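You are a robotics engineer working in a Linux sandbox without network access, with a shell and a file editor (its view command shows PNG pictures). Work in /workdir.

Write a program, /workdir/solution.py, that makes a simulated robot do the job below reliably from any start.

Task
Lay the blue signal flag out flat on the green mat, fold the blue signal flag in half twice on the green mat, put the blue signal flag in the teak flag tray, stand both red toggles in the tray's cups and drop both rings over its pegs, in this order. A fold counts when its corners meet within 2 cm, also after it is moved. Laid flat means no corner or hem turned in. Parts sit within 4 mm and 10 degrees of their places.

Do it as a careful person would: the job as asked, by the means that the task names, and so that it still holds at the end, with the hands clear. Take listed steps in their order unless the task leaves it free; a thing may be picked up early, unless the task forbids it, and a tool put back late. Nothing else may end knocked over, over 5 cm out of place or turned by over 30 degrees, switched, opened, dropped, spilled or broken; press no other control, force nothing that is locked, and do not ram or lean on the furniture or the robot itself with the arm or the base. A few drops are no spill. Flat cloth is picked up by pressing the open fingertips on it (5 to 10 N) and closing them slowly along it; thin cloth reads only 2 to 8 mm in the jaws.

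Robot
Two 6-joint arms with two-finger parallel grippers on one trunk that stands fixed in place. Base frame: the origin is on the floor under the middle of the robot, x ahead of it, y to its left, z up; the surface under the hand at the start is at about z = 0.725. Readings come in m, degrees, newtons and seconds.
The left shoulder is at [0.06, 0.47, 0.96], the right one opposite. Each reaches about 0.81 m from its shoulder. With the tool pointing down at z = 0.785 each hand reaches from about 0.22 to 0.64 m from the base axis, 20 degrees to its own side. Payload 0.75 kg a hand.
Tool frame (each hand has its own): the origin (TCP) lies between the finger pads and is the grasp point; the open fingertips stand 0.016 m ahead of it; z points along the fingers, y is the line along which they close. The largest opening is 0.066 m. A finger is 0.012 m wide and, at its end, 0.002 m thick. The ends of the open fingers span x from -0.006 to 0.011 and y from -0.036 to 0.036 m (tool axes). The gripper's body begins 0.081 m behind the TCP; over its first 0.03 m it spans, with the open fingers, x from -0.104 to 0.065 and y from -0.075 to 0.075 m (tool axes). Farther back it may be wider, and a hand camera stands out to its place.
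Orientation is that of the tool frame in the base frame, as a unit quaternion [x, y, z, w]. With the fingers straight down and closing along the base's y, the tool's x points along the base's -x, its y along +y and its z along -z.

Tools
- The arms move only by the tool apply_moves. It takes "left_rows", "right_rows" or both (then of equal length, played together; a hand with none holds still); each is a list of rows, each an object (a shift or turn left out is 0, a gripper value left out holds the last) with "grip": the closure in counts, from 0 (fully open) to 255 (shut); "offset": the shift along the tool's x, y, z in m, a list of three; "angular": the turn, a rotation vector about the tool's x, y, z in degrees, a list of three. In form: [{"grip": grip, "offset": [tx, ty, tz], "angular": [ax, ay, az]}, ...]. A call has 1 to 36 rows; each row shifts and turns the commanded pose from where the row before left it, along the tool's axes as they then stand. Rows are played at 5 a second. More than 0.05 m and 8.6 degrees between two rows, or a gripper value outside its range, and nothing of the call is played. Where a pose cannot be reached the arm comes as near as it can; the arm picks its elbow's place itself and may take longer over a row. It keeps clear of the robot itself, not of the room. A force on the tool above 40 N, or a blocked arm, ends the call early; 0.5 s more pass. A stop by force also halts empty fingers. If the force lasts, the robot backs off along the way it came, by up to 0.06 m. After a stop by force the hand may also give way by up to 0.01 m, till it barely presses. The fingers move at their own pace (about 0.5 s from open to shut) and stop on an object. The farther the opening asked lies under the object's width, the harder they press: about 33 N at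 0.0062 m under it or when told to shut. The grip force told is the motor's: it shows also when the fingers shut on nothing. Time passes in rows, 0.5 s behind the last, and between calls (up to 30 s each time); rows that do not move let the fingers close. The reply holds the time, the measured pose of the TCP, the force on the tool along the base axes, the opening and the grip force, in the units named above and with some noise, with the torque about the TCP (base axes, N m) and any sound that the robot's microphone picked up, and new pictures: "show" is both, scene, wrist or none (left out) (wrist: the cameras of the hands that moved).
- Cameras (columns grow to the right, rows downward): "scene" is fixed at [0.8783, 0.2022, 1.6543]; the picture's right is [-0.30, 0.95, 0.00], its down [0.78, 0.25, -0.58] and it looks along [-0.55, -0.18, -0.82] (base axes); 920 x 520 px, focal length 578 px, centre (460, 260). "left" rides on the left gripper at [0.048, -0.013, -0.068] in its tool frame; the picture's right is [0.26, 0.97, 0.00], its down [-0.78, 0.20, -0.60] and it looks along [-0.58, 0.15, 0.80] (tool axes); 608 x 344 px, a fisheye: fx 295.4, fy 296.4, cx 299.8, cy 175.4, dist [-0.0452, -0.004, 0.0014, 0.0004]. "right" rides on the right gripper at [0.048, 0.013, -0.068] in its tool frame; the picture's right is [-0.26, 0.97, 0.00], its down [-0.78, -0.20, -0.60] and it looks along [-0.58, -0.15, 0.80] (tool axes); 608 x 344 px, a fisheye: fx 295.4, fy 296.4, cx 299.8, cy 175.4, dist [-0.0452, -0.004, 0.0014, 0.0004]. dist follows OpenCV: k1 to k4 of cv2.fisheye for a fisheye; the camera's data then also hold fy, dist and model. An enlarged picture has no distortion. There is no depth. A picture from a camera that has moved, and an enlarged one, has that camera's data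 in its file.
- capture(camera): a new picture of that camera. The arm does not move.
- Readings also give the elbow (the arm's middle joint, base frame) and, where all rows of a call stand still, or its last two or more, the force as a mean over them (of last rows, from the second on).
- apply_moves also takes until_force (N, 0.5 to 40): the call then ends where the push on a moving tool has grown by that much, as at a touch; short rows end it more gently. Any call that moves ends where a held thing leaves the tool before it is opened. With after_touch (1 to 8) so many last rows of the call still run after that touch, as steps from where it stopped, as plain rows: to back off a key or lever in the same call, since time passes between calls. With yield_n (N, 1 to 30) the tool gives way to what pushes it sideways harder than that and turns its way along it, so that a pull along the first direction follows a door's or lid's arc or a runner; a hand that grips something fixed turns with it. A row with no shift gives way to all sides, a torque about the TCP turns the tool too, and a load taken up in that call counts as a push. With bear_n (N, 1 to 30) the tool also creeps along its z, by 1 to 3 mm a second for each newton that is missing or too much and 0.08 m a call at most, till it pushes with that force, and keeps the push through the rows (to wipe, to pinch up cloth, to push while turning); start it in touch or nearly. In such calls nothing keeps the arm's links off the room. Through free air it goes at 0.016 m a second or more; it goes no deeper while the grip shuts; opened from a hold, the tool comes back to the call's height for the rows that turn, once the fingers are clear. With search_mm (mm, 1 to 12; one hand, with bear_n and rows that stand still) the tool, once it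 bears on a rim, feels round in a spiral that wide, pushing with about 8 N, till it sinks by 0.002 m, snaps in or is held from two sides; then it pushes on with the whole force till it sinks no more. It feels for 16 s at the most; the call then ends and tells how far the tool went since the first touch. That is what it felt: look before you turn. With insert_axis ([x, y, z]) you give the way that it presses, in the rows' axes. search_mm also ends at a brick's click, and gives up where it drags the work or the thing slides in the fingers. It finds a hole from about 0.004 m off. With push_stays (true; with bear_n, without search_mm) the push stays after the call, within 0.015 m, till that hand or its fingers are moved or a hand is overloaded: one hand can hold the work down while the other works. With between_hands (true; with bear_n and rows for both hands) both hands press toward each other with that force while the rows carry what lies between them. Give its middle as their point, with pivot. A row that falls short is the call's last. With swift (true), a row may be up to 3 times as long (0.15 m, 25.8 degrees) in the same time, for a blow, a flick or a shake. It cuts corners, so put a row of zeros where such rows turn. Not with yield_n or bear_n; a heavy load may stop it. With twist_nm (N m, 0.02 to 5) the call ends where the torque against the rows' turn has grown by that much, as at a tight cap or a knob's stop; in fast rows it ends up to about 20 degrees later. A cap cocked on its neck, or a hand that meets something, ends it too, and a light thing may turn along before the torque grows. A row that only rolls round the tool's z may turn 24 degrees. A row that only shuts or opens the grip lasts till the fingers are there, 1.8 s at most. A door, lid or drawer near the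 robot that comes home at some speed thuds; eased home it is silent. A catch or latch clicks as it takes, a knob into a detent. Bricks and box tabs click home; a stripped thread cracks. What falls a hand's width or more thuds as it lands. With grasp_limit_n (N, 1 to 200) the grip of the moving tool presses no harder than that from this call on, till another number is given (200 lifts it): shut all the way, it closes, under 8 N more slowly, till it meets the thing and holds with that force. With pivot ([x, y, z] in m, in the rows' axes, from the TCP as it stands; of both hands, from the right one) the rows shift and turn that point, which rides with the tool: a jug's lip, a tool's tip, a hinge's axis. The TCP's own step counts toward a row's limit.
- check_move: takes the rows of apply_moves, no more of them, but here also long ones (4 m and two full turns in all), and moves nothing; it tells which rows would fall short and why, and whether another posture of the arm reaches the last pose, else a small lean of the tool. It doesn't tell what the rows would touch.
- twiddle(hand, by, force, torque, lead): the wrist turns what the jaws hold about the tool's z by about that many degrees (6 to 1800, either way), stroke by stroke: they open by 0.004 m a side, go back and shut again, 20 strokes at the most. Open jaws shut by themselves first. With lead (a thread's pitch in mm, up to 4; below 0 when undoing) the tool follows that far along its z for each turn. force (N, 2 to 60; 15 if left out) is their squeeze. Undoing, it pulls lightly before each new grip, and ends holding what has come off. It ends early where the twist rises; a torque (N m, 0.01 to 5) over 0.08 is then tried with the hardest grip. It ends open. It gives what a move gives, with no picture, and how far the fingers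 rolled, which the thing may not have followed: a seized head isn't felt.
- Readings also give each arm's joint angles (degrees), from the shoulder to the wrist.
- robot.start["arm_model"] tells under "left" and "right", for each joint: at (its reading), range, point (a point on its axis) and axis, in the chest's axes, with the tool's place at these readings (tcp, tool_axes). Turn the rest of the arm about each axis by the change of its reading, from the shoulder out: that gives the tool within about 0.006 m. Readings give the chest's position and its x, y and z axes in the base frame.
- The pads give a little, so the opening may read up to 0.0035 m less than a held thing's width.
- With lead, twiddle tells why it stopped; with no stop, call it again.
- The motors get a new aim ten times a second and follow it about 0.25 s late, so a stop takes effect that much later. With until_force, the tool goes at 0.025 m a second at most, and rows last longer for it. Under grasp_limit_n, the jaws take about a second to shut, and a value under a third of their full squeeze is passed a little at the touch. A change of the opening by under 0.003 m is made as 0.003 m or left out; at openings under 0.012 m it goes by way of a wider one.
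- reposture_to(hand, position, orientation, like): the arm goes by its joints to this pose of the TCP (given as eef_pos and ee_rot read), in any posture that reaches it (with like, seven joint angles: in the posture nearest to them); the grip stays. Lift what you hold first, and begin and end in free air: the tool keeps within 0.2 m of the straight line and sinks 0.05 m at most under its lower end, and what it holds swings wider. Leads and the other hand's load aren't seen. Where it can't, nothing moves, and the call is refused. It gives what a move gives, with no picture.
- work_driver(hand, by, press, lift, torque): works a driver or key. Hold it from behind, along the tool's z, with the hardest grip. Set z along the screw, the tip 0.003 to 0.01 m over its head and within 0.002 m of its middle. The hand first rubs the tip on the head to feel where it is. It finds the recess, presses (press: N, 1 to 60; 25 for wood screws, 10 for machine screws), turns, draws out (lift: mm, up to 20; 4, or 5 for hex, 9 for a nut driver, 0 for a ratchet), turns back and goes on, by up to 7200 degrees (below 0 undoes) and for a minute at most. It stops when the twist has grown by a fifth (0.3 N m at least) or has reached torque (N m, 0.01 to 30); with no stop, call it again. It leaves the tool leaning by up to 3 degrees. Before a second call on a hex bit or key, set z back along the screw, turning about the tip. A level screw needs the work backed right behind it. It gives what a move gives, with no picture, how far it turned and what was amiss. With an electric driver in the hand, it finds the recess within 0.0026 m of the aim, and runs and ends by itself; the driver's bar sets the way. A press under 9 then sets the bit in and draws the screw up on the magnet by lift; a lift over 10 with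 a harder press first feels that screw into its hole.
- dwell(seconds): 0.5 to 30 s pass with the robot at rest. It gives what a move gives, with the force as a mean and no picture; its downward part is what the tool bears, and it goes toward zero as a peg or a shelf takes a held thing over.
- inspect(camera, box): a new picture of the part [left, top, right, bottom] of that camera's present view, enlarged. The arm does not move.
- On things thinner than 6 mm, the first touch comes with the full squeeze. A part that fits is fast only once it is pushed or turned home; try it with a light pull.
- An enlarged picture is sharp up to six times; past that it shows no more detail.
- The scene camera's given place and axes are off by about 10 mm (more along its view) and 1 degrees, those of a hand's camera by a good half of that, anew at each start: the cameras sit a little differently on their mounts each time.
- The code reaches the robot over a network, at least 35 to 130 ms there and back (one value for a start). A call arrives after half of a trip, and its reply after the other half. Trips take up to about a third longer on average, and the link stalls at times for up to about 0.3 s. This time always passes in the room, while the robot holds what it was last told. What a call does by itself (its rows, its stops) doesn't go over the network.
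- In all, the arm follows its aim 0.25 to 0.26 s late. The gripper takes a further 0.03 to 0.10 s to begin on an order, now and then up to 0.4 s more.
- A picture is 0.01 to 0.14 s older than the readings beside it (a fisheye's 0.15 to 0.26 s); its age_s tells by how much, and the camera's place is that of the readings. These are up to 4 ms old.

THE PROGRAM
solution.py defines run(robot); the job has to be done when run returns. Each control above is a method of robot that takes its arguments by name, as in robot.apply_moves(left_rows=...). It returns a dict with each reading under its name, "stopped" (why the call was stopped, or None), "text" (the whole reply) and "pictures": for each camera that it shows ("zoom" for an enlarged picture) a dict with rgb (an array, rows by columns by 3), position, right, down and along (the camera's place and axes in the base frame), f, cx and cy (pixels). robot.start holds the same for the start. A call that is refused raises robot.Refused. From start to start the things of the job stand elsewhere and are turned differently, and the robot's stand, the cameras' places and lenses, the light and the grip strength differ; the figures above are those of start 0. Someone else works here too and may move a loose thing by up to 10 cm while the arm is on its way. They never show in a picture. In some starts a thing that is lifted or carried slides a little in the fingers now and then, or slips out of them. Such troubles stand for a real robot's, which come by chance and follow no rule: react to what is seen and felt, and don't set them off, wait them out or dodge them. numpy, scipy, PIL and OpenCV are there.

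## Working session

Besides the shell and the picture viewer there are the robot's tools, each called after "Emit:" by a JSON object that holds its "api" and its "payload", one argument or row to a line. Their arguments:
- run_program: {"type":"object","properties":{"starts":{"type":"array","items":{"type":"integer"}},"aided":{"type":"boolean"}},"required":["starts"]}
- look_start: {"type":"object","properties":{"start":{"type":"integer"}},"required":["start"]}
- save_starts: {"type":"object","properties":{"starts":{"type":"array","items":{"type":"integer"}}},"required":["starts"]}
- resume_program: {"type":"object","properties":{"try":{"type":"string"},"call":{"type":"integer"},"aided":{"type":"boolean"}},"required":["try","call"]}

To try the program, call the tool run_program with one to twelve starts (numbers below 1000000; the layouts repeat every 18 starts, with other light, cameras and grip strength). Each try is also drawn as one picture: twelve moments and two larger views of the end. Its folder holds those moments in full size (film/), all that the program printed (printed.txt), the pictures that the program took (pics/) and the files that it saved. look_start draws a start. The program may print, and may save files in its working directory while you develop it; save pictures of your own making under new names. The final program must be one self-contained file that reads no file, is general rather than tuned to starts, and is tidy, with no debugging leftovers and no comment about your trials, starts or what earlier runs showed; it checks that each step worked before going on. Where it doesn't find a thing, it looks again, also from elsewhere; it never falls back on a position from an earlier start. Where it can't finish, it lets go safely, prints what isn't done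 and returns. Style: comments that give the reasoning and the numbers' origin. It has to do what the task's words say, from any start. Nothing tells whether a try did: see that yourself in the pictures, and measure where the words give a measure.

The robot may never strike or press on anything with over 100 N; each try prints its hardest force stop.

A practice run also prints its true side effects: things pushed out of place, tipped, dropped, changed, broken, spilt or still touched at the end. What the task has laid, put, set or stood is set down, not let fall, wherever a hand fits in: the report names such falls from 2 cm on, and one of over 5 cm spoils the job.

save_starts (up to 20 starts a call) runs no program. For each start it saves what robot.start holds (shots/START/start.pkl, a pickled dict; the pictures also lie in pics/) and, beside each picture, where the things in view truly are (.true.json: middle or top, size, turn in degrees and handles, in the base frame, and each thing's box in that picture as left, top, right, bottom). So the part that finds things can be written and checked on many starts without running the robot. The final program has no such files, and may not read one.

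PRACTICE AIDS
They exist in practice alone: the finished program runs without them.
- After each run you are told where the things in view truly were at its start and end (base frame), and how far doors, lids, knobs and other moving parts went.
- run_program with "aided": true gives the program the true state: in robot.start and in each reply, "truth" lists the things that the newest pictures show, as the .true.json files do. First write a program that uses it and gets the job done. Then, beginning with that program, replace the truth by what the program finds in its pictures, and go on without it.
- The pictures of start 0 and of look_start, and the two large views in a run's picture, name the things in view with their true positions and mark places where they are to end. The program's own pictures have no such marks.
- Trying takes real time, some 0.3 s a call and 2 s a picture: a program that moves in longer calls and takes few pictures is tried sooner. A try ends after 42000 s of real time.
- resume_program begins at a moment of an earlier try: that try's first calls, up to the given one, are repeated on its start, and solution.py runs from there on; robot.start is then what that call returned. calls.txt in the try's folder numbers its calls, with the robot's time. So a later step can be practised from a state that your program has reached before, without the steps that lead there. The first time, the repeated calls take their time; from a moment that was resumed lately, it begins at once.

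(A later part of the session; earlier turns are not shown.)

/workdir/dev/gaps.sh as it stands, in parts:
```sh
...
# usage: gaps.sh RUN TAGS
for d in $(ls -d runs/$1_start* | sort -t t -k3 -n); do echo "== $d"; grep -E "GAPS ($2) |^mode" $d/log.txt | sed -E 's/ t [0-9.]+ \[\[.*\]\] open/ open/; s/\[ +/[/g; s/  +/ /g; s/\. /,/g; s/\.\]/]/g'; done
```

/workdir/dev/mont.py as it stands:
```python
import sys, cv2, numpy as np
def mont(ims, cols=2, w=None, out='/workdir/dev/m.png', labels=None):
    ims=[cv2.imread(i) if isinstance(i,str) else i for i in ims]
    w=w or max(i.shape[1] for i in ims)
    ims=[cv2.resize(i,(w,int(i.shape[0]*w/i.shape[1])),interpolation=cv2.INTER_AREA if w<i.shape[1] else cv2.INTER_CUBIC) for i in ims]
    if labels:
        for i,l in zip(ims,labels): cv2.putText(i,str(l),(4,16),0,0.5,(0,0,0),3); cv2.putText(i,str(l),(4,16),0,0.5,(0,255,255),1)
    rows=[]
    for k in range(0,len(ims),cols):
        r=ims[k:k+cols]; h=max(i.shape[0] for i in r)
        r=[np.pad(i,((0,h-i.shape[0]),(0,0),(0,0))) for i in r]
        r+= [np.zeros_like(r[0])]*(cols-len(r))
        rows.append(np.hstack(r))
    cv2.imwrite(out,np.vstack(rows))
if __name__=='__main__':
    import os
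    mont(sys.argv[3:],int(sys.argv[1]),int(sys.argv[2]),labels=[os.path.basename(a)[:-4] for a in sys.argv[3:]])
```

```bash
cd /workdir; for s in 0 18 36 54 72 90 108 126 144 162 180 198; do echo "== $s $(grep ^mode runs/011_start$s/log.txt)"; grep -E "REL|^shut|flung" runs/011_start$s/log.txt | sed -E 's/\[ +/[/g; s/  +/ /g; s/\. /,/g; s/\.\]/]/g' | sed -E 's/ tip \[[^]]*\]//' | cut -c1-150; done
```

```text
== 0 mode 1 G F1 cw 0
shut l t37.7 err [0,0,0] F [-2.6 1.5 11.1] w 0.0017 32.6 
shut r t37.7 err [0,0,0] F [-1.6 -0.2 12.2] w 0.0017 33.2 
 REL hang x0.548 h151,153 back [-5,-2,33,46] across [185,-187,-186,165] z [39,47,50,52] 
 REL L1 G x0.315 h14,15 back [107,100,106,105] across [188,-190,-187,189] z [3,1,1,11] 
shut l t64.8 err [0,0,0] F [2.6 -7.7 15.9] w 0.0019 33.4 
shut r t64.8 err [0,0,0] F [-4.3 -3.8 10,] w 0.0019 32.7 
 REL hang x0.544 h173,174 back [16,-31,-43,30] across [-90,-75,-84,-84] z [37,21,31,40] 
flung r t73.4 err [0.7 0.1 1.9] F [-0.3 -0.8 2.2] w 0.0017 33.0 
flung l t73.4 err [5,0.3 0.8] F [0.8 -1,2.8] w 0.0017 32.9 
 REL F1 x0.318 h26,27 back [128,138,129,129] across [-93,-79,-90,-82] z [10,4,0,17] 
 REL L2 F1 x0.309 h11,2 back [137,146,136,138] across [-88,-75,-87,-76] z [10,4,0,16] 
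== 18 mode 1 G F1p cw 0
shut l t40.6 err [0,0,0] F [-1.6 0.6 14.6] w 0.0015 24.6 
shut r t40.6 err [0,0,0] F [-3.3 -2.5 10.3] w 0.0 19.3 
 REL hang x0.547 h151,151 back [32,-231,-1,84] across [219,2,-118,186] z [52,4,0,89] 
 REL L1 G x0.317 h13,13 back [78,10,267,62] across [246,-84,-45,247] z [1,4,0,15] 
shut l t78.8 err [0,0,0] F [-2,-5.1 8.4] w 0.0 20.1 
shut r t78.8 err [0,0,0] F [0.3 -7.7 1.4] w 0.0 17.5 
 REL hang x0.432 h172,178 back [10,-116,144,-6] across [260,-53,-59,269] z [0,4,0,13] 
flung r t89.3 err [3.5 0.2 5.4] F [1.3 1,1.6] w 0.0 17.5 
flung l t89.3 err [2.7 -1.8 6.1] F [0.7 -0.8 1.7] w 0.0 20.0 
 REL F1p x0.318 h31,30 back [121,0,260,105] across [260,-55,-56,269] z [0,4,0,13] 
 REL L2 F1p x0.309 h13,-1 back [120,12,271,104] across [267,-53,-43,275] z [0,4,0,13] 
== 36 mode 1 G F2 cw 0
shut l t41.3 err [0,0,0] F [-0.9 -1.1 14.7] w 0.0017 32.1 
shut r t41.3 err [0,0,0] F [-2.8 -0.5 11.9] w 0.0 21.3 
 REL hang x0.547 h151,153 back [6,-234,-17,28] across [219,21,-116,198] z [58,3,0,49] 
 REL L1 G x0.318 h12,14 back [97,-14,240,91] across [202,-22,-37,225] z [8,3,0,30] 
shut l t79.9 err [0,0,0] F [-1.2 1.6 14.2] w 0.0 22.0 
shut r t79.9 err [0,0,0] F [-6.9 -9.7 -0.6] w 0.0 25.3 
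 REL hang x0.542 h179,178 back [-101,-240,11,-105] across [220,5,-43,241] z [3,3,0,2] 
flung r t89.6 err [-0.6 -1.7 -0.8] F [-1.1 -1.1 1.1] w 0.0 24.7 
flung l t89.6 err [1.9 -1,1.3] F [0.2 -0.6 1.4] w 0.0 22.1 
 REL F2 x0.316 h26,24 back [122,-12,240,118] across [226,8,-35,247] z [3,3,0,2] 
 REL L2 F2 x0.307 h12,0 back [131,-3,249,126] across [228,9,-33,249] z [3,3,0,2] 
== 54 mode 1 G G cw 45
shut l t41.1 err [0,0,0] F [1.3 -0.1 12.9] w 0.0019 24.3 
shut r t41.1 err [0,0,0] F [0.7 1.8 12.3] w 0.0019 26.5 
 REL hang x0.545 h151,153 back [-1,-12,26,24] across [189,-181,-188,169] z [48,43,46,42] 
 REL L1 G x0.318 h15,13 back [99,102,108,109] across [192,-183,-191,185] z [5,2,2,9] 
shut l t69.6 err [0,0,0] F [-0.2 4,13,] w 0.0019 25.7 
shut r t69.6 err [0,0,0] F [-1.8 -3.4 11.6] w 0.0019 27.5 
 REL hang x0.497 h181,175 back [10,-2,-18,25] across [-56,-57,-68,-68] z [19,27,22,39] 
 REL L2 G x0.313 h12,10 back [151,114,57,145] across [-63,-43,-65,-67] z [6,0,0,5] 
== 72 mode 0 F1 F0p cw 0
shut l t26.6 err [0,0,0] F [0.7 -0.2 7.5] w 0.0015 32.6 
shut r t26.6 err [0,0,0] F [-0.8 -1,14.4] w 0.0015 29.0 
 REL hang x0.546 h153,151 back [-24,-16,30,30] across [175,-177,-187,165] z [40,41,40,36] 
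flung l t32.5 err [1.7 4.2 4.2] F [0.7 -1.1 2.4] w 0.0015 31.9 
flung r t32.5 err [0.2 -2.9 -1.3] F [0,1.4 0.5] w 0.0015 29.4 
 REL F1 x0.321 h29,24 back [100,99,110,113] across [188,-190,-191,184] z [4,0,0,11] 
 REL L1 F1 x0.311 h2,2 back [106,102,110,114] across [187,-191,-192,183] z [2,0,1,12] 
shut l t53.2 err [0,0,0] F [-0.7 1,0.8] w 0.0528 0.1 stopped in row 1 (left hand): the held thing left the tool; the commanded pose is now the measure
shut r t53.2 err [0,0,0] F [-5.5 -6.8 0.7] w 0.0532 0.0 stopped in row 1 (left hand): the held thing left the tool; the commanded pose is now the meas
shut l t58.1 err [0,0,0] F [-1.9 2.9 3.4] w 0.0 23.3 stopped in row 4 (left hand): the held thing left the tool; the commanded pose is now the measure
shut r t58.1 err [0,0,0] F [-4.6 -6,1.1] w 0.0019 32.3 stopped in row 4 (left hand): the held thing left the tool; the commanded pose is now the measu
 REL hang x0.434 h169,168 back [9,8,-8,57] across [-101,-106,-123,-102] z [20,28,35,42] 
flung r t66.9 err [-0.6 1.9 9,] F [-0.7 -0.3 0.4] w 0.0019 32.4 
flung l t66.9 err [-1.9 -0.1 8.1] F [-0.3 0.6 1.8] w 0.0 23.4 
 REL F0p x0.314 h33,34 back [127,115,79,107] across [-118,-121,-121,-130] z [7,1,0,13] 
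 REL L2 F0p x0.312 h12,20 back [129,116,79,108] across [-119,-122,-122,-130] z [10,4,0,17] 
== 90 mode 0 F1 F1 cw 30
shut l t28.5 err [0,0,0] F [-2.4 1.4 13.6] w 0.0019 26.7 
shut r t28.5 err [0,0,0] F [-1.3 -0.5 12.4] w 0.0016 28.8 
 REL hang x0.546 h153,152 back [-13,-13,22,35] across [181,-175,-187,174] z [51,51,39,47] 
flung l t34.5 err [0.2 4.7 -0.7] F [0.9 -0.9 2.1] w 0.0019 26.6 
flung r t34.5 err [0.4 -1.1 0.6] F [-0.3 0.5 1.7] w 0.0016 28.9 
 REL F1 x0.320 h24,26 back [91,83,106,105] across [189,-190,-188,188] z [3,0,0,11] 
 REL L1 F1 x0.311 h2,2 back [92,86,105,107] across [188,-190,-188,185] z [3,0,0,14] 
shut l t56.1 err [0,0,0] F [-2,0.4 11.9] w 0.0 22.5 
shut r t56.1 err [0,0,0] F [1,1.1 14.3] w 0.0022 29.4 
 REL hang x0.512 h182,171 back [20,30,-5,67] across [-77,-94,-128,-85] z [23,30,41,48] 
flung r t64.0 err [3.2 1.7 2.5] F [0,-0.2 1.6] w 0.0022 29.5 
flung l t64.0 err [1.6 -2.2 -1.4] F [0.2 -0.9 2.2] w 0.0 22.7 
 REL F1 x0.317 h24,27 back [149,146,124,153] across [-56,-71,-118,-66] z [18,18,2,30] 
 REL L2 F1 x0.308 h11,1 back [150,149,130,150] across [-56,-68,-116,-67] z [21,13,5,35] 
== 108 mode 1 F1 F2p cw 0
shut l t54.5 err [0,0,0] F [2.1 -0.3 15.7] w 0.0018 29.8 
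shut r t54.5 err [0,0,0] F [-2.2 -0.4 12.6] w 0.0015 27.2 
 REL hang x0.544 h151,149 back [6,-13,35,42] across [186,-178,-171,172] z [43,31,14,57] 
flung l t60.9 err [0.4 -0.1 1.6] F [1.5 -1,0.7] w 0.0018 29.6 
flung r t60.9 err [2.7 -4.2 4.2] F [-1.2 -1.3 2,] w 0.0015 27.2 
 REL F1 x0.322 h27,29 back [94,93,117,96] across [186,-193,-180,194] z [0,0,0,11] 
 REL L1 F1 x0.311 h2,2 back [99,98,112,98] across [187,-193,-180,191] z [3,0,0,19] 
shut l t82.0 err [0,0,0] F [-2.5 2.8 16.9] w 0.0 23.8 
shut r t82.0 err [0,0,0] F [-3.9 -5,13.7] w 0.0018 30.7 
 REL hang x0.433 h169,167 back [30,31,-11,21] across [-103,-51,-131,-116] z [0,0,46,28] 
flung r t91.0 err [3.4 4.6 2.4] F [0.2 0.4 1.5] w 0.0018 30.0 
flung l t91.0 err [-7,-2,7] F [0.3 1.1 2,] w 0.0 23.4 
 REL F2p x0.313 h32,27 back [146,147,78,103] across [-103,-70,-130,-155] z [0,7,0,9] 
 REL L2 F2p x0.310 h12,1 back [162,154,106,133] across [-61,-33,-108,-128] z [0,9,0,10] 
== 126 mode 0 F2 F1p ccw 0
shut l t27.0 err [0,0,0] F [1.9 -1.4 15.1] w 0.0016 31.5 
shut r t27.0 err [0,0,0] F [-0.5 -0.1 10.7] w 0.0 26.2 
 REL hang x0.546 h152,153 back [43,-238,-10,69] across [227,19,-120,199] z [60,10,0,76] 
flung l t33.1 err [1.8 -0.4 -0.5] F [1,0,2.5] w 0.0016 31.6 
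flung r t33.1 err [1.2 -3.3 0.7] F [1,1,2.1] w 0.0 25.7 
 REL F2 x0.322 h25,26 back [87,-15,244,57] across [238,-17,-52,237] z [0,11,0,62] 
 REL L1 F2 x0.311 h2,0 back [89,-7,251,56] across [245,-24,-34,233] z [1,11,0,56] 
shut l t58.5 err [0,0,0] F [0.9 0.3 17.2] w 0.0064 3.7 
shut r t58.5 err [0,0,0] F [-0.3 -1.3 16.2] w 0.0 23.5 
 REL hang x0.434 h169,170 back [-12,29,29,-44] across [67,-47,155,53] z [54,84,34,69] 
flung l t67.7 err [3,0.9 6,] F [-0.2 1.2 1.9] w 0.002 32.3 
flung r t67.7 err [1.2 1.2 6.4] F [0.3 0.1 1.1] w 0.0 23.7 
 REL F1p x0.317 h31,31 back [56,71,145,-38] across [98,-60,163,67] z [0,20,0,15] 
 REL L2 F1p x0.310 h2,13 back [68,60,167,-36] across [95,-63,149,63] z [0,18,0,3] 
== 144 mode 0 F1p F1 ccw 0
shut l t27.2 err [0,0,0] F [-4,1.8 8.9] w 0.0018 26.0 
shut r t27.2 err [0,0,0] F [0.7 0.4 14.9] w 0.0018 26.1 
 REL hang x0.436 h148,149 back [-7,-16,26,31] across [186,-180,-187,171] z [36,42,48,41] 
flung l t33.2 err [0.8 -1.5 3,] F [1.3 -1.1 2,] w 0.0018 26.0 
flung r t33.2 err [3.5 -3,3.7] F [1.6 1.4 0.9] w 0.0018 25.5 
 REL F1p x0.322 h28,29 back [102,95,97,104] across [187,-192,-191,186] z [3,0,0,10] 
 REL L1 F1p x0.311 h2,1 back [106,100,100,102] across [187,-192,-190,186] z [3,0,0,12] 
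shut l t53.5 err [0,0,0] F [4,-5.5 13.4] w 0.0025 15.9 
shut r t53.5 err [0,0,0] F [-4.3 -5.7 17.7] w 0.0 20.5 
 REL hang x0.393 h64,63 back [-103,101,99,-101] across [114,107,111,109] z [2,0,0,11] 
flung l t57.6 err [119.6 -44.3 69.6] F [6,-6.4 -1.8] w 0.0025 15.9 
flung r t57.6 err [51.9 9.9 45.1] F [2.3 4.9 -2.6] w 0.0 20.5 
 REL F1 x0.401 h95,70 back [-64,49,47,-62] across [123,131,133,117] z [1,0,1,9] 
 REL L2 F1 x0.312 h19,18 back [126,124,122,116] across [112,118,121,102] z [11,12,14,15] 
== 162 mode 0 F1p G cw 45
shut l t24.8 err [0,0,0] F [-2,1,11.4] w 0.0015 26.8 
shut r t24.8 err [0,0,0] F [-0.7 -1.8 12.4] w 0.0018 26.8 
 REL hang x0.436 h147,148 back [-22,-21,22,23] across [186,-181,-185,165] z [29,48,40,32] 
flung l t30.9 err [2.9 -0.7 4.6] F [0.3 -0.2 1.2] w 0.0015 26.2 
flung r t30.9 err [2.2 -0.1 2.6] F [1,1.1 3.3] w 0.0018 27.0 
 REL F1p x0.323 h30,28 back [111,89,105,110] across [187,-192,-190,184] z [3,0,0,12] 
 REL L1 F1p x0.310 h2,1 back [108,92,106,107] across [187,-192,-189,182] z [3,0,0,16] 
shut l t53.2 err [0,0,0] F [-3,8,16.1] w 0.0 21.3 
shut r t53.2 err [0,0,0] F [-1.3 -0.6 11.2] w 0.0018 26.8 
 REL hang x0.495 h180,174 back [-19,-11,27,102] across [-8,10,-96,-90] z [3,0,39,76] 
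 REL L2 G x0.314 h12,12 back [143,155,145,138] across [-17,-44,-80,-93] z [5,0,21,33] 
== 180 mode 0 F0p F1p cw 30
shut l t26.9 err [0,0,0] F [2.4 -1,16.3] w 0.0016 24.2 
shut r t26.9 err [0,0,0] F [-0.9 0.3 13.1] w 0.0016 23.9 
 REL hang x0.435 h147,148 back [-13,-27,1,24] across [185,-176,-183,179] z [31,42,28,41] 
flung l t32.6 err [1.9 0.7 4,] F [0.9 -0.2 1.5] w 0.0016 23.6 
flung r t32.6 err [1,2.7 4.3] F [0.2 -0.6 0.6] w 0.0016 24.1 
 REL F0p x0.321 h29,29 back [98,91,113,102] across [189,-189,-184,194] z [1,0,0,7] 
 REL L1 F0p x0.317 h17,16 back [100,95,116,105] across [190,-188,-184,194] z [1,0,0,8] 
shut l t58.5 err [0,0,0] F [-1.1 5.4 12.6] w 0.0022 22.8 
shut r t58.5 err [0,0,0] F [-2.5 -3.1 12.2] w 0.0057 2.3 
 REL hang x0.404 h175,179 back [6,7,-13,25] across [-40,-28,-90,-76] z [8,4,38,32] 
flung r t66.8 err [1.9 3.4 6.6] F [1.3 0.4 1.1] w 0.0019 23.8 
flung l t66.8 err [3.1 -1.4 5.2] F [0.5 0.3 1.7] w 0.0022 22.5 
 REL F1p x0.317 h30,32 back [162,163,122,148] across [-37,-14,-91,-69] z [8,6,2,8] 
 REL L2 F1p x0.309 h18,0 back [167,168,136,151] across [-32,-8,-83,-66] z [9,7,1,9] 
== 198 mode 0 F0 F2 ccw 0
shut l t22.4 err [0,0,0] F [0,0.6 16.9] w 0.0016 28.1 
shut r t22.4 err [0,0,0] F [0.6 -0.1 13.1] w 0.0016 28.3 
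 REL hang x0.547 h154,150 back [-10,-16,16,31] across [183,-174,-187,173] z [52,46,42,50] 
flung l t28.6 err [1.6 2,-1.7] F [0.7 -0.4 1.3] w 0.0016 27.8 
flung r t28.6 err [-0,0.9 2.1] F [0.7 1,1.3] w 0.0016 27.4 
 REL F0 x0.321 h23,27 back [94,88,103,104] across [188,-192,-190,187] z [3,0,0,11] 
 REL L1 F0 x0.316 h12,14 back [97,91,104,107] across [188,-192,-190,186] z [3,0,0,11] 
shut l t53.8 err [0,0,0] F [3,-4.1 16,] w 0.0016 28.0 
shut r t53.8 err [0,0,0] F [0,-0.6 12.3] w 0.0019 5.6 
 REL hang x0.542 h174,170 back [-25,27,2,-27] across [-29,21,113,73] z [0,0,39,29] 
flung l t62.9 err [-3.5 5,6.1] F [-0.7 1,0.7] w 0.0016 27.8 
flung r t62.9 err [4.3 -7,1.7] F [1.5 1.5 2.1] w 0.0016 5.4 
 REL F2 x0.315 h31,27 back [137,194,130,113] across [-21,-11,123,74] z [0,0,0,0] 
 REL L2 F2 x0.311 h1,17 back [145,195,127,111] across [-13,-3,128,78] z [0,1,0,0] 
```

```bash
cd /workdir; python3 dev/mont.py 3 600 $(for s in 0 18 36 54 72 90 108 126 144 162 180 198; do ls runs/011_start$s/s*fold2r.jpg; done)
```

```text
(no output)
```

View /workdir/dev/m.png

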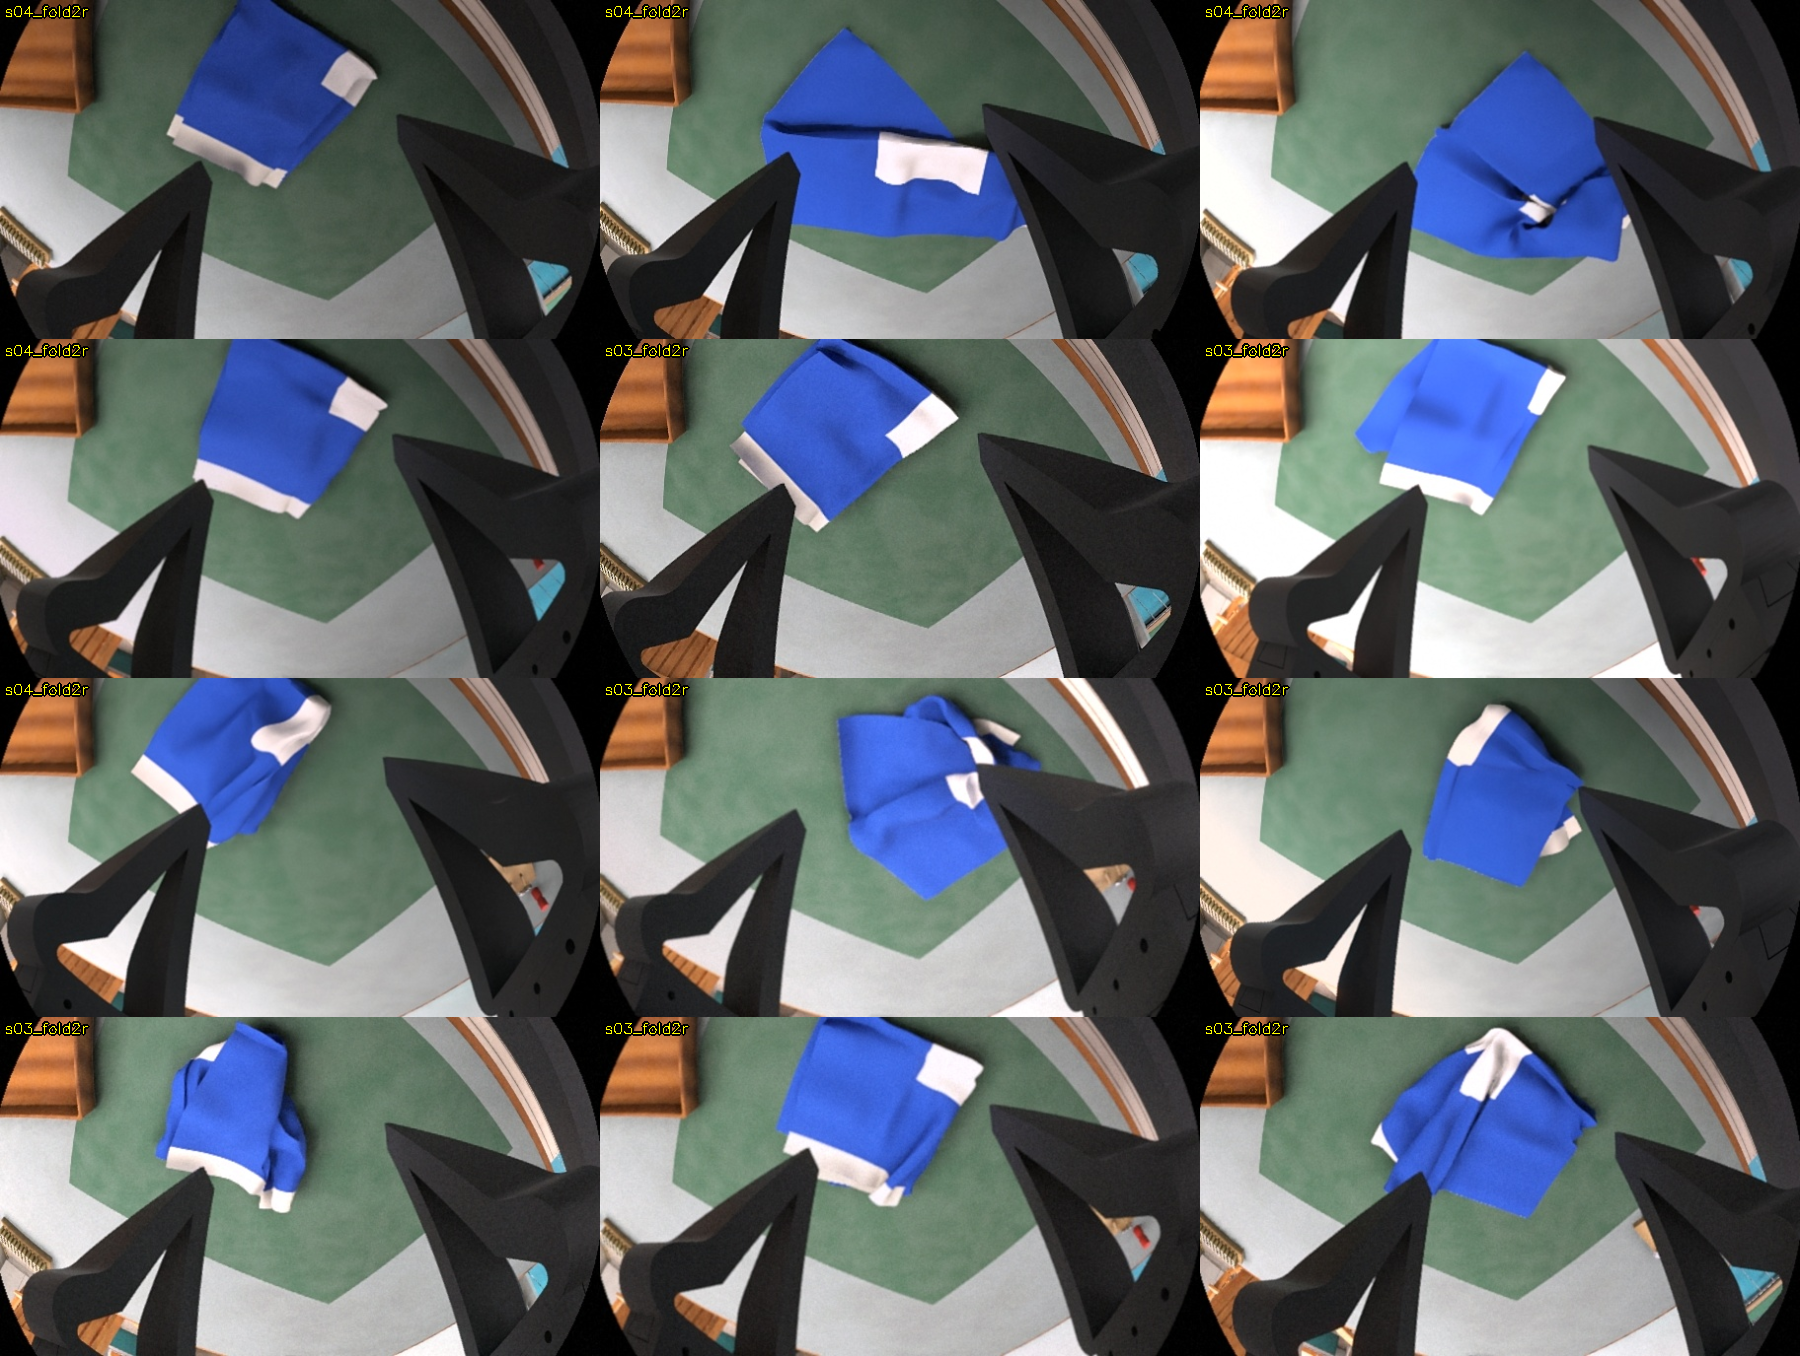

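```bash
cd /workdir; for s in 0 18 36 126 72 90 108 162; do echo "== $s"; sed -n '/GAPS FLAT/,$p' runs/011_start$s/log.txt | grep -E "GAPS (FLAT|shut|FOLD1|shut2) |felt|^bear|^shut|^touch" | sed -E 's/\[ +/[/g; s/  +/ /g; s/\. /,/g; s/\.\]/]/g; s/ \| .*//' | cut -c1-170; done
```

```text
== 0
 GAPS FLAT t 27.6 [[0.262, 0.19, 0.725], [0.261, -0.181, 0.728], [0.559, -0.181, 0.725], [0.561, 0.186, 0.737]] open 1.0 top 0.738
touch l t33.5 tip [0.4186 0.1693 0.7271] err [0.9 -0.5 0.7] F [-2.3 3.3 2.5] w 0.0659 0.0 
touch r t33.5 tip [0.4165 -0.1589 0.7268] err [0.1 0.3 0.3] F [-2.3 -1.3 1,] w 0.0659 0.0 
 felt [np.float64(10.3), np.float64(8.2)] [8, 8]
bear l t34.7 tip [0.4185 0.1694 0.7262] err [0.8 -0.4 -0.3] F [-2,2.2 12.3] w 0.0659 0.0 
bear r t34.7 tip [0.4166 -0.1589 0.7263] err [0.2 0.3 -0.2] F [0.7 1.1 10.2] w 0.0659 0.0 
shut l t37.7 tip [0.419 0.1698 0.7262] err [0,0,0] F [-2.6 1.5 11.1] w 0.0017 32.6 
shut r t37.7 tip [0.4168 -0.1594 0.7262] err [0,0,0] F [-1.6 -0.2 12.2] w 0.0017 33.2 
 GAPS shut t 37.7 [[0.295, 0.192, 0.725], [0.304, -0.187, 0.728], [0.52, -0.186, 0.725], [0.522, 0.188, 0.742]] open 0.77 top 0.754
 GAPS FOLD1 t 49.0 [[0.416, 0.194, 0.727], [0.411, -0.184, 0.727], [0.417, -0.18, 0.727], [0.414, 0.194, 0.739]] open 0.45 top 0.743
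touch r t61.2 tip [0.4035 0.0093 0.7261] err [1.8 1.5 1.1] F [-7.6 -8.7 1.1] w 0.0659 0.2 
touch l t61.2 tip [0.2981 0.011 0.73 ] err [0.1 2.9 1.4] F [1.1 -2.4 1,] w 0.0659 0.2 
 felt [np.float64(9.2), np.float64(13.4)] [9, 9]
bear r t62.4 tip [0.4039 0.0091 0.7258] err [2.2 1.2 0.8] F [-5,-5.9 11.2] w 0.0659 0.1 
bear l t62.4 tip [0.2973 0.0116 0.7285] err [-0.7 3.5 -0.1] F [3.1 -3.8 15.4] w 0.0659 0.0 
shut l t64.8 tip [0.2956 0.01 0.7287] err [0,0,0] F [2.6 -7.7 15.9] w 0.0019 33.4 
shut r t64.8 tip [0.4036 0.0096 0.7256] err [0,0,0] F [-4.3 -3.8 10,] w 0.0019 32.7 
 GAPS shut2 t 64.8 [[0.424, 0.159, 0.727], [0.412, -0.147, 0.727], [0.418, -0.145, 0.727], [0.418, 0.161, 0.736]] open 0.37 top 0.756
== 18
 GAPS FLAT t 30.8 [[0.259, 0.19, 0.725], [0.262, -0.185, 0.728], [0.559, -0.186, 0.725], [0.558, 0.188, 0.736]] open 1.0 top 0.737
touch l t34.9 tip [0.414 0.1709 0.7272] err [-0.3 -0.6 0.7] F [0.7 0.2 4.7] w 0.0659 0.1 
touch r t34.9 tip [0.4193 -0.1625 0.7273] err [3.3 0.4 0.8] F [-2.7 -2.8 1.6] w 0.0655 0.1 
 felt [np.float64(13.7), np.float64(9.6)] [8, 8]
 felt [np.float64(10.8), np.float64(10.3)] [np.float64(5.2), np.float64(7.2)]
bear l t37.4 tip [0.414 0.171 0.7269] err [-0.2 -0.5 0.4] F [0.3 -0.7 12.8] w 0.0659 0.1 
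bear r t37.4 tip [0.4193 -0.1625 0.7259] err [3.3 0.4 -0.6] F [-1.3 -2.7 12.3] w 0.0655 0.0 
shut l t40.6 tip [0.4135 0.1708 0.7269] err [0,0,0] F [-1.6 0.6 14.6] w 0.0015 24.6 
shut r t40.6 tip [0.4186 -0.1619 0.7255] err [0,0,0] F [-3.3 -2.5 10.3] w 0.0 19.3 
 GAPS shut t 40.6 [[0.294, 0.191, 0.725], [0.298, -0.187, 0.729], [0.569, -0.167, 0.725], [0.513, 0.2, 0.744]] open 0.85 top 0.753
 GAPS FOLD1 t 52.2 [[0.394, 0.253, 0.725], [0.322, -0.077, 0.729], [0.579, -0.039, 0.725], [0.377, 0.259, 0.738]] open 0.55 top 0.761
touch r t72.0 tip [0.3864 0.0938 0.8848] err [-18.6 -4.1 159.8] F [3.7 6,1.4] w 0.0659 0.2 
touch l t72.0 tip [0.3017 0.0731 0.7292] err [-1.5 -3.8 0.6] F [-3.1 6.5 5.3] w 0.0652 0.0 
 felt [np.float64(-1.9), np.float64(17.3)] [9, 9]
 felt [np.float64(-2.2), np.float64(12.4)] [np.float64(14.4), np.float64(5.4)]
 felt [np.float64(1.1), np.float64(12.8)] [np.float64(14.4), np.float64(5.4)]
 felt [np.float64(1.7), np.float64(12.8)] [np.float64(14.4), np.float64(5.4)]
bear r t76.8 tip [0.3648 0.0978 0.8611] err [-40.2 -0.1 136.1] F [4.1 -5.9 3.7] w 0.0659 0.1 
bear l t76.8 tip [0.3034 0.0723 0.73 ] err [0.3 -4.5 1.4] F [-0.7 8.1 14.8] w 0.065 0.0 
shut l t78.8 tip [0.2985 0.0647 0.7284] err [0,0,0] F [-2,-5.1 8.4] w 0.0 20.1 
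shut r t78.8 tip [0.3645 0.0964 0.8544] err [0,0,0] F [0.3 -7.7 1.4] w 0.0 17.5 
 GAPS shut2 t 78.8 [[0.394, 0.253, 0.725], [0.322, -0.077, 0.729], [0.579, -0.039, 0.725], [0.377, 0.259, 0.738]] open 0.55 top 0.761
== 36
 GAPS FLAT t 30.0 [[0.26, 0.192, 0.725], [0.264, -0.183, 0.728], [0.56, -0.184, 0.725], [0.554, 0.19, 0.737]] open 1.0 top 0.739
touch l t35.5 tip [0.4119 0.1723 0.727 ] err [-0.5 -0.2 0.5] F [-1,0.2 4.5] w 0.0661 0.0 
touch r t35.5 tip [0.4192 -0.1604 0.7276] err [2.3 1.6 1.1] F [-4.2 -3.2 2.1] w 0.0661 0.0 
 felt [np.float64(13.8), np.float64(9.6)] [8, 8]
 felt [np.float64(10.9), np.float64(8.8)] [np.float64(5.1), np.float64(7.2)]
bear l t37.9 tip [0.4123 0.1725 0.7267] err [-0.1 -0.1 0.2] F [-1.2 -1.5 12.9] w 0.0661 0.1 
bear r t37.9 tip [0.4194 -0.1601 0.7271] err [2.6 1.9 0.6] F [-2,-1.6 10.8] w 0.0658 0.0 
shut l t41.3 tip [0.4116 0.1734 0.7267] err [0,0,0] F [-0.9 -1.1 14.7] w 0.0017 32.1 
shut r t41.3 tip [0.4188 -0.1592 0.7266] err [0,0,0] F [-2.8 -0.5 11.9] w 0.0 21.3 
 GAPS shut t 41.3 [[0.304, 0.197, 0.725], [0.306, -0.181, 0.729], [0.555, -0.171, 0.725], [0.516, 0.2, 0.739]] open 0.79 top 0.748
 GAPS FOLD1 t 52.7 [[0.407, 0.216, 0.728], [0.299, -0.016, 0.728], [0.554, -0.029, 0.725], [0.4, 0.237, 0.727]] open 0.47 top 0.781
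touch r t72.5 tip [0.3914 0.0871 0.886 ] err [-9.8 -14.8 161,] F [0.7 2.6 -0.8] w 0.0655 0.1 
touch l t72.5 tip [0.2979 0.0899 0.7312] err [-0.1 -2.5 2.6] F [-0.1 1.6 1.6] w 0.0655 0.0 
 felt [np.float64(-1.3), np.float64(11.1)] [9, 9]
 felt [np.float64(-2.5), np.float64(8.9)] [np.float64(14.2), np.float64(8.0)]
 felt [np.float64(-1.5), np.float64(7.8)] [np.float64(14.4), np.float64(8.0)]
 felt [np.float64(-0.3), np.float64(10.4)] [np.float64(14.4), np.float64(8.6)]
bear r t77.5 tip [0.3781 0.0628 0.8322] err [-23.1 -39.1 107.2] F [3.1 4.6 1.7] w 0.0655 0.5 
bear l t77.5 tip [0.2962 0.0901 0.7285] err [-1.8 -2.2 -0.1] F [-0.6 -3.2 12.4] w 0.0655 0.0 
shut l t79.9 tip [0.2949 0.0915 0.7284] err [0,0,0] F [-1.2 1.6 14.2] w 0.0 22.0 
shut r t79.9 tip [0.3788 0.061 0.8333] err [0,0,0] F [-6.9 -9.7 -0.6] w 0.0 25.3 
 GAPS shut2 t 79.9 [[0.407, 0.216, 0.728], [0.299, -0.016, 0.728], [0.554, -0.029, 0.725], [0.4, 0.237, 0.727]] open 0.47 top 0.781
== 126
 GAPS FLAT t 12.8 [[0.26, 0.197, 0.725], [0.262, -0.177, 0.736], [0.561, -0.179, 0.725], [0.558, 0.195, 0.736]] open 1.0 top 0.739
touch l t18.5 tip [0.415 0.1775 0.7272] err [0.6 -0.6 0.8] F [1.7 -0.4 4.5] w 0.066 0.0 
touch r t18.5 tip [0.4183 -0.1543 0.7269] err [1.7 1.6 0.4] F [-4.7 -3.3 2.1] w 0.066 0.0 
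 felt [np.float64(16.7), np.float64(12.1)] [8, 8]
 felt [np.float64(14.2), np.float64(10.1)] [np.float64(4.8), np.float64(6.0)]
 felt [np.float64(15.4), np.float64(10.7)] [np.float64(4.8), np.float64(4.9)]
 felt [np.float64(15.5), np.float64(11.9)] [np.float64(4.8), np.float64(4.8)]
bear l t23.5 tip [0.4151 0.1779 0.727 ] err [0.7 -0.2 0.5] F [4.1 -2,17.5] w 0.0656 0.1 
bear r t23.5 tip [0.4193 -0.1539 0.7261] err [2.7 2,-0.4] F [-1.1 0.1 13.9] w 0.066 0.1 
shut l t27.0 tip [0.4135 0.1774 0.7269] err [0,0,0] F [1.9 -1.4 15.1] w 0.0016 31.5 
shut r t27.0 tip [0.4197 -0.1536 0.7261] err [0,0,0] F [-0.5 -0.1 10.7] w 0.0 26.2 
 GAPS shut t 27.0 [[0.291, 0.193, 0.725], [0.308, -0.183, 0.735], [0.57, -0.16, 0.725], [0.514, 0.209, 0.742]] open 0.84 top 0.752
 GAPS FOLD1 t 37.0 [[0.389, 0.258, 0.726], [0.298, -0.016, 0.736], [0.556, -0.026, 0.725], [0.363, 0.259, 0.76]] open 0.47 top 0.773
touch l t49.7 tip [0.3905 0.1172 0.7278] err [2.4 -0.4 2.8] F [0.5 0.5 2.7] w 0.0656 0.0 
touch r t49.7 tip [0.2973 0.1008 0.7297] err [-0.2 -0.3 1.1] F [-1.7 -7.4 2.2] w 0.066 0.1 
 felt [np.float64(9.5), np.float64(9.8)] [9, 9]
bear l t50.9 tip [0.3898 0.118 0.7259] err [1.8 0.3 0.9] F [0.9 -0.5 11.5] w 0.0656 0.1 
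bear r t50.9 tip [0.297 0.1011 0.7286] err [-0.6 0,-0,] F [1.3 -3.5 11.8] w 0.0656 0.0 
shut l t58.5 tip [0.3896 0.1202 0.7258] err [0,0,0] F [0.9 0.3 17.2] w 0.0064 3.7 
shut r t58.5 tip [0.2944 0.1005 0.7284] err [0,0,0] F [-0.3 -1.3 16.2] w 0.0 23.5 
 GAPS shut2 t 58.5 [[0.393, 0.231, 0.73], [0.284, 0.037, 0.741], [0.532, -0.03, 0.725], [0.378, 0.224, 0.749]] open 0.39 top 0.771
== 72
 GAPS FLAT t 15.7 [[0.26, 0.192, 0.725], [0.261, -0.182, 0.736], [0.561, -0.185, 0.725], [0.56, 0.189, 0.736]] open 1.0 top 0.736
touch l t21.1 tip [0.4184 0.1713 0.7286] err [2.7 -0.1 2.2] F [-1.1 0.2 0.5] w 0.0661 0.0 
touch r t21.1 tip [0.4173 -0.1623 0.7275] err [0.7 0.2 1.1] F [0.7 -0.1 2.1] w 0.0661 0.0 
 felt [np.float64(-1.2), np.float64(10.0)] [8, 8]
 felt [np.float64(6.9), np.float64(9.8)] [np.float64(12.6), np.float64(7.0)]
bear l t23.5 tip [0.4167 0.1736 0.7268] err [1,2.2 0.3] F [2.1 -0.9 8.9] w 0.0657 0.0 
bear r t23.5 tip [0.4186 -0.1627 0.7263] err [2,-0.1 -0.2] F [0,1,11.8] w 0.0657 0.1 
shut l t26.6 tip [0.4149 0.1734 0.7265] err [0,0,0] F [0.7 -0.2 7.5] w 0.0015 32.6 
shut r t26.6 tip [0.4171 -0.1627 0.7261] err [0,0,0] F [-0.8 -1,14.4] w 0.0015 29.0 
 GAPS shut t 26.6 [[0.291, 0.192, 0.725], [0.293, -0.184, 0.735], [0.525, -0.19, 0.725], [0.538, 0.184, 0.738]] open 0.83 top 0.749
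 GAPS FOLD1 t 36.3 [[0.41, 0.199, 0.728], [0.408, -0.18, 0.725], [0.416, -0.18, 0.725], [0.42, 0.193, 0.738]] open 0.45 top 0.745
touch r t48.3 tip [0.4014 0.009 0.7258] err [1.2 -0.4 0.8] F [1.6 2.5 6.7] w 0.0657 0.0 
touch l t48.3 tip [0.2992 0.0057 0.7314] err [1.2 -4.4 2.8] F [-1.7 4.6 2.2] w 0.0657 0.1 
 felt [np.float64(14.5), np.float64(10.7)] [9, 9]
 felt [np.float64(10.8), np.float64(7.2)] [np.float64(6.2), np.float64(8.2)]
 felt [np.float64(10.5), np.float64(11.6)] [np.float64(5.4), np.float64(9.0)]
bear r t51.8 tip [0.4018 0.0093 0.7257] err [1.6 -0.1 0.7] F [-5.6 -9.5 12.5] w 0.0654 0.0 
bear l t51.8 tip [0.2985 0.0066 0.7282] err [0.5 -3.5 -0.4] F [0.6 -0.1 13.6] w 0.0654 0.1 
shut l t53.2 tip [0.298 0.0086 0.7279] err [0,0,0] F [-0.7 1,0.8] w 0.0528 0.1 stopped in row 1 (left hand): the held thing left the tool; the commanded pose is now the m
shut r t53.2 tip [0.4019 0.0102 0.7257] err [0,0,0] F [-5.5 -6.8 0.7] w 0.0532 0.0 stopped in row 1 (left hand): the held thing left the tool; the commanded pose is now t
 felt [np.float64(9.5), np.float64(9.5)] [9, 9]
shut l t58.1 tip [0.2963 0.011 0.7281] err [0,0,0] F [-1.9 2.9 3.4] w 0.0 23.3 stopped in row 4 (left hand): the held thing left the tool; the commanded pose is now the m
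shut r t58.1 tip [0.4016 0.0094 0.7259] err [0,0,0] F [-4.6 -6,1.1] w 0.0019 32.3 stopped in row 4 (left hand): the held thing left the tool; the commanded pose is now th
 GAPS shut2 t 58.1 [[0.437, 0.159, 0.727], [0.458, -0.124, 0.725], [0.465, -0.126, 0.725], [0.445, 0.15, 0.737]] open 0.38 top 0.748
== 90
 GAPS FLAT t 15.8 [[0.26, 0.193, 0.725], [0.263, -0.181, 0.738], [0.562, -0.183, 0.725], [0.559, 0.191, 0.736]] open 1.0 top 0.738
touch l t20.4 tip [0.4147 0.1741 0.7261] err [-0.7 0.5 -0.4] F [-3.2 3.2 5.5] w 0.0659 0.0 
touch r t20.4 tip [0.4166 -0.1606 0.7265] err [-1.5 -0.2 0,] F [-4.6 -3,2.4] w 0.0659 0.0 
 felt [np.float64(14.8), np.float64(10.1)] [8, 8]
 felt [np.float64(12.7), np.float64(8.7)] [np.float64(4.8), np.float64(7.0)]
 felt [np.float64(13.5), np.float64(9.3)] [np.float64(4.8), np.float64(6.6)]
 felt [np.float64(14.5), np.float64(8.6)] [np.float64(4.8), np.float64(6.0)]
bear l t25.1 tip [0.4153 0.1736 0.7259] err [-0.2 -0,-0.6] F [-2.9 3.5 16.5] w 0.0659 0.0 
bear r t25.1 tip [0.4176 -0.1614 0.7262] err [-0.5 -1,-0.3] F [-3.2 -1.4 10.6] w 0.0659 0.0 
shut l t28.5 tip [0.4156 0.1727 0.7259] err [0,0,0] F [-2.4 1.4 13.6] w 0.0019 26.7 
shut r t28.5 tip [0.4181 -0.1611 0.7262] err [0,0,0] F [-1.3 -0.5 12.4] w 0.0016 28.8 
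 GAPS shut t 28.5 [[0.304, 0.194, 0.725], [0.305, -0.183, 0.735], [0.526, -0.185, 0.725], [0.522, 0.19, 0.738]] open 0.75 top 0.746
 GAPS FOLD1 t 38.1 [[0.402, 0.185, 0.728], [0.38, -0.194, 0.725], [0.402, -0.191, 0.725], [0.416, 0.183, 0.737]] open 0.43 top 0.739
touch r t50.5 tip [0.3869 -0.0018 0.7261] err [0.1 0,1.1] F [-2.8 -4.8 5.7] w 0.0656 0.6 
touch l t50.5 tip [0.2963 -0.0001 0.7328] err [1.4 -2.7 4.2] F [-1.1 4,1.7] w 0.0659 0.0 
 felt [np.float64(14.6), np.float64(9.5)] [9, 9]
 felt [np.float64(12.5), np.float64(7.7)] [np.float64(6.2), np.float64(8.8)]
bear r t52.9 tip [0.3876 -0.0011 0.7255] err [0.8 0.7 0.5] F [-0.1 0,14.5] w 0.0653 0.1 
bear l t52.9 tip [0.2949 0.0012 0.7273] err [-0,-1.4 -1.3] F [-0.7 -1.2 9.7] w 0.0656 0.1 
shut l t56.1 tip [0.2934 0.0025 0.7273] err [0,0,0] F [-2,0.4 11.9] w 0.0 22.5 
shut r t56.1 tip [0.3873 -0.0006 0.7256] err [0,0,0] F [1,1.1 14.3] w 0.0022 29.4 
 GAPS shut2 t 56.1 [[0.409, 0.152, 0.727], [0.415, -0.151, 0.725], [0.437, -0.145, 0.725], [0.422, 0.149, 0.737]] open 0.35 top 0.758
== 108
 GAPS FLAT t 37.3 [[0.274, 0.191, 0.725], [0.259, -0.181, 0.734], [0.556, -0.184, 0.725], [0.555, 0.184, 0.739]] open 0.97 top 0.742
touch l t43.0 tip [0.4205 0.1679 0.7264] err [-0.3 -1,-0.1] F [0.3 1.1 3.6] w 0.066 0.0 
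touch r t43.0 tip [0.4167 -0.1594 0.7271] err [2.2 1.7 0.6] F [-0.5 -0.4 0.8] w 0.0658 0.0 
 felt [np.float64(16.4), np.float64(10.6)] [8, 8]
 felt [np.float64(14.7), np.float64(9.5)] [np.float64(4.8), np.float64(6.7)]
 felt [np.float64(12.8), np.float64(8.7)] [np.float64(4.8), np.float64(6.0)]
 felt [np.float64(13.4), np.float64(8.5)] [np.float64(4.8), np.float64(5.6)]
bear l t47.9 tip [0.4209 0.1675 0.7261] err [0.2 -1.4 -0.4] F [2.3 0.2 15.4] w 0.066 0.1 
bear r t47.9 tip [0.4158 -0.1598 0.7262] err [1.3 1.3 -0.3] F [-2.3 -2.4 10.5] w 0.0656 0.0 
shut l t54.5 tip [0.421 0.1665 0.7262] err [0,0,0] F [2.1 -0.3 15.7] w 0.0018 29.8 
shut r t54.5 tip [0.4143 -0.1578 0.7257] err [0,0,0] F [-2.2 -0.4 12.6] w 0.0015 27.2 
 GAPS shut t 54.5 [[0.314, 0.195, 0.725], [0.29, -0.182, 0.733], [0.556, -0.174, 0.725], [0.513, 0.195, 0.744]] open 0.81 top 0.746
 GAPS FOLD1 t 64.7 [[0.403, 0.185, 0.727], [0.407, -0.194, 0.725], [0.421, -0.182, 0.725], [0.402, 0.188, 0.742]] open 0.42 top 0.747
touch r t77.1 tip [0.3959 0.0004 0.7251] err [0,0.3 0.1] F [-5.9 -7.9 8.1] w 0.066 0.1 
touch l t77.1 tip [0.2992 -0.0064 0.7317] err [1.2 -3.5 3.1] F [-1.8 5.4 1.9] w 0.0658 0.0 
 felt [np.float64(18.4), np.float64(11.1)] [9, 9]
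 felt [np.float64(13.0), np.float64(9.1)] [np.float64(5.4), np.float64(8.0)]
bear r t79.6 tip [0.3964 0.0012 0.725 ] err [0.6 1.1 0,] F [-6.8 -7.9 15,] w 0.066 0.1 
bear l t79.6 tip [0.2985 -0.0058 0.7278] err [0.5 -2.9 -0.8] F [-1,1.3 11.1] w 0.0658 0.1 
shut l t82.0 tip [0.2977 -0.0027 0.7275] err [0,0,0] F [-2.5 2.8 16.9] w 0.0 23.8 
shut r t82.0 tip [0.398 0.001 0.7251] err [0,0,0] F [-3.9 -5,13.7] w 0.0018 30.7 
 GAPS shut2 t 82.0 [[0.44, 0.14, 0.727], [0.427, -0.147, 0.725], [0.44, -0.136, 0.725], [0.435, 0.146, 0.743]] open 0.33 top 0.769
== 162
 GAPS FLAT t 14.3 [[0.26, 0.192, 0.725], [0.267, -0.183, 0.737], [0.558, -0.186, 0.725], [0.56, 0.187, 0.736]] open 1.0 top 0.737
touch l t19.5 tip [0.4178 0.1699 0.7269] err [2,-1.7 0.4] F [-0.5 1,4.5] w 0.066 0.1 
touch r t19.5 tip [0.4191 -0.1623 0.7273] err [1.1 0.2 0.9] F [0.5 0.2 1.6] w 0.066 0.0 
 felt [np.float64(14.2), np.float64(14.7)] [8, 8]
 felt [np.float64(9.0), np.float64(8.3)] [np.float64(4.9), np.float64(4.8)]
bear l t22.0 tip [0.4179 0.1704 0.7265] err [2.2 -1.2 0,] F [0.3 0.6 11,] w 0.0656 0.1 
bear r t22.0 tip [0.4178 -0.1636 0.7254] err [-0.2 -1.2 -1,] F [-0.5 -0.2 10.3] w 0.066 0.0 
shut l t24.8 tip [0.4159 0.1687 0.7265] err [0,0,0] F [-2,1,11.4] w 0.0015 26.8 
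shut r t24.8 tip [0.4168 -0.1626 0.7254] err [0,0,0] F [-0.7 -1.8 12.4] w 0.0018 26.8 
 GAPS shut t 24.8 [[0.291, 0.188, 0.725], [0.312, -0.186, 0.739], [0.521, -0.191, 0.725], [0.529, 0.183, 0.74]] open 0.77 top 0.753
 GAPS FOLD1 t 34.9 [[0.415, 0.196, 0.728], [0.405, -0.184, 0.725], [0.418, -0.181, 0.725], [0.416, 0.191, 0.739]] open 0.42 top 0.742
touch r t47.5 tip [0.4002 0.0074 0.725 ] err [0,-0.3 0,] F [-6.3 -9,3.3] w 0.0658 0.0 
touch l t47.5 tip [0.298 0.0051 0.732 ] err [0,-3.7 3.5] F [0.4 -1.4 2.1] w 0.0656 0.0 
 felt [np.float64(14.1), np.float64(10.4)] [9, 9]
 felt [np.float64(8.5), np.float64(11.5)] [np.float64(6.4), np.float64(8.3)]
bear r t50.0 tip [0.4015 0.0086 0.7247] err [1.4 0.8 -0.3] F [-7.4 -6.5 10.5] w 0.0658 0.1 
bear l t50.0 tip [0.2968 0.0067 0.7278] err [-1.2 -2.1 -0.8] F [1.6 -1.1 13.5] w 0.0653 0.1 
shut l t53.2 tip [0.295 0.0094 0.7278] err [0,0,0] F [-3,8,16.1] w 0.0 21.3 
shut r t53.2 tip [0.4021 0.0095 0.7246] err [0,0,0] F [-1.3 -0.6 11.2] w 0.0018 26.8 
 GAPS shut2 t 53.2 [[0.426, 0.163, 0.727], [0.446, -0.132, 0.725], [0.457, -0.128, 0.725], [0.425, 0.159, 0.741]] open 0.35 top 0.765
```

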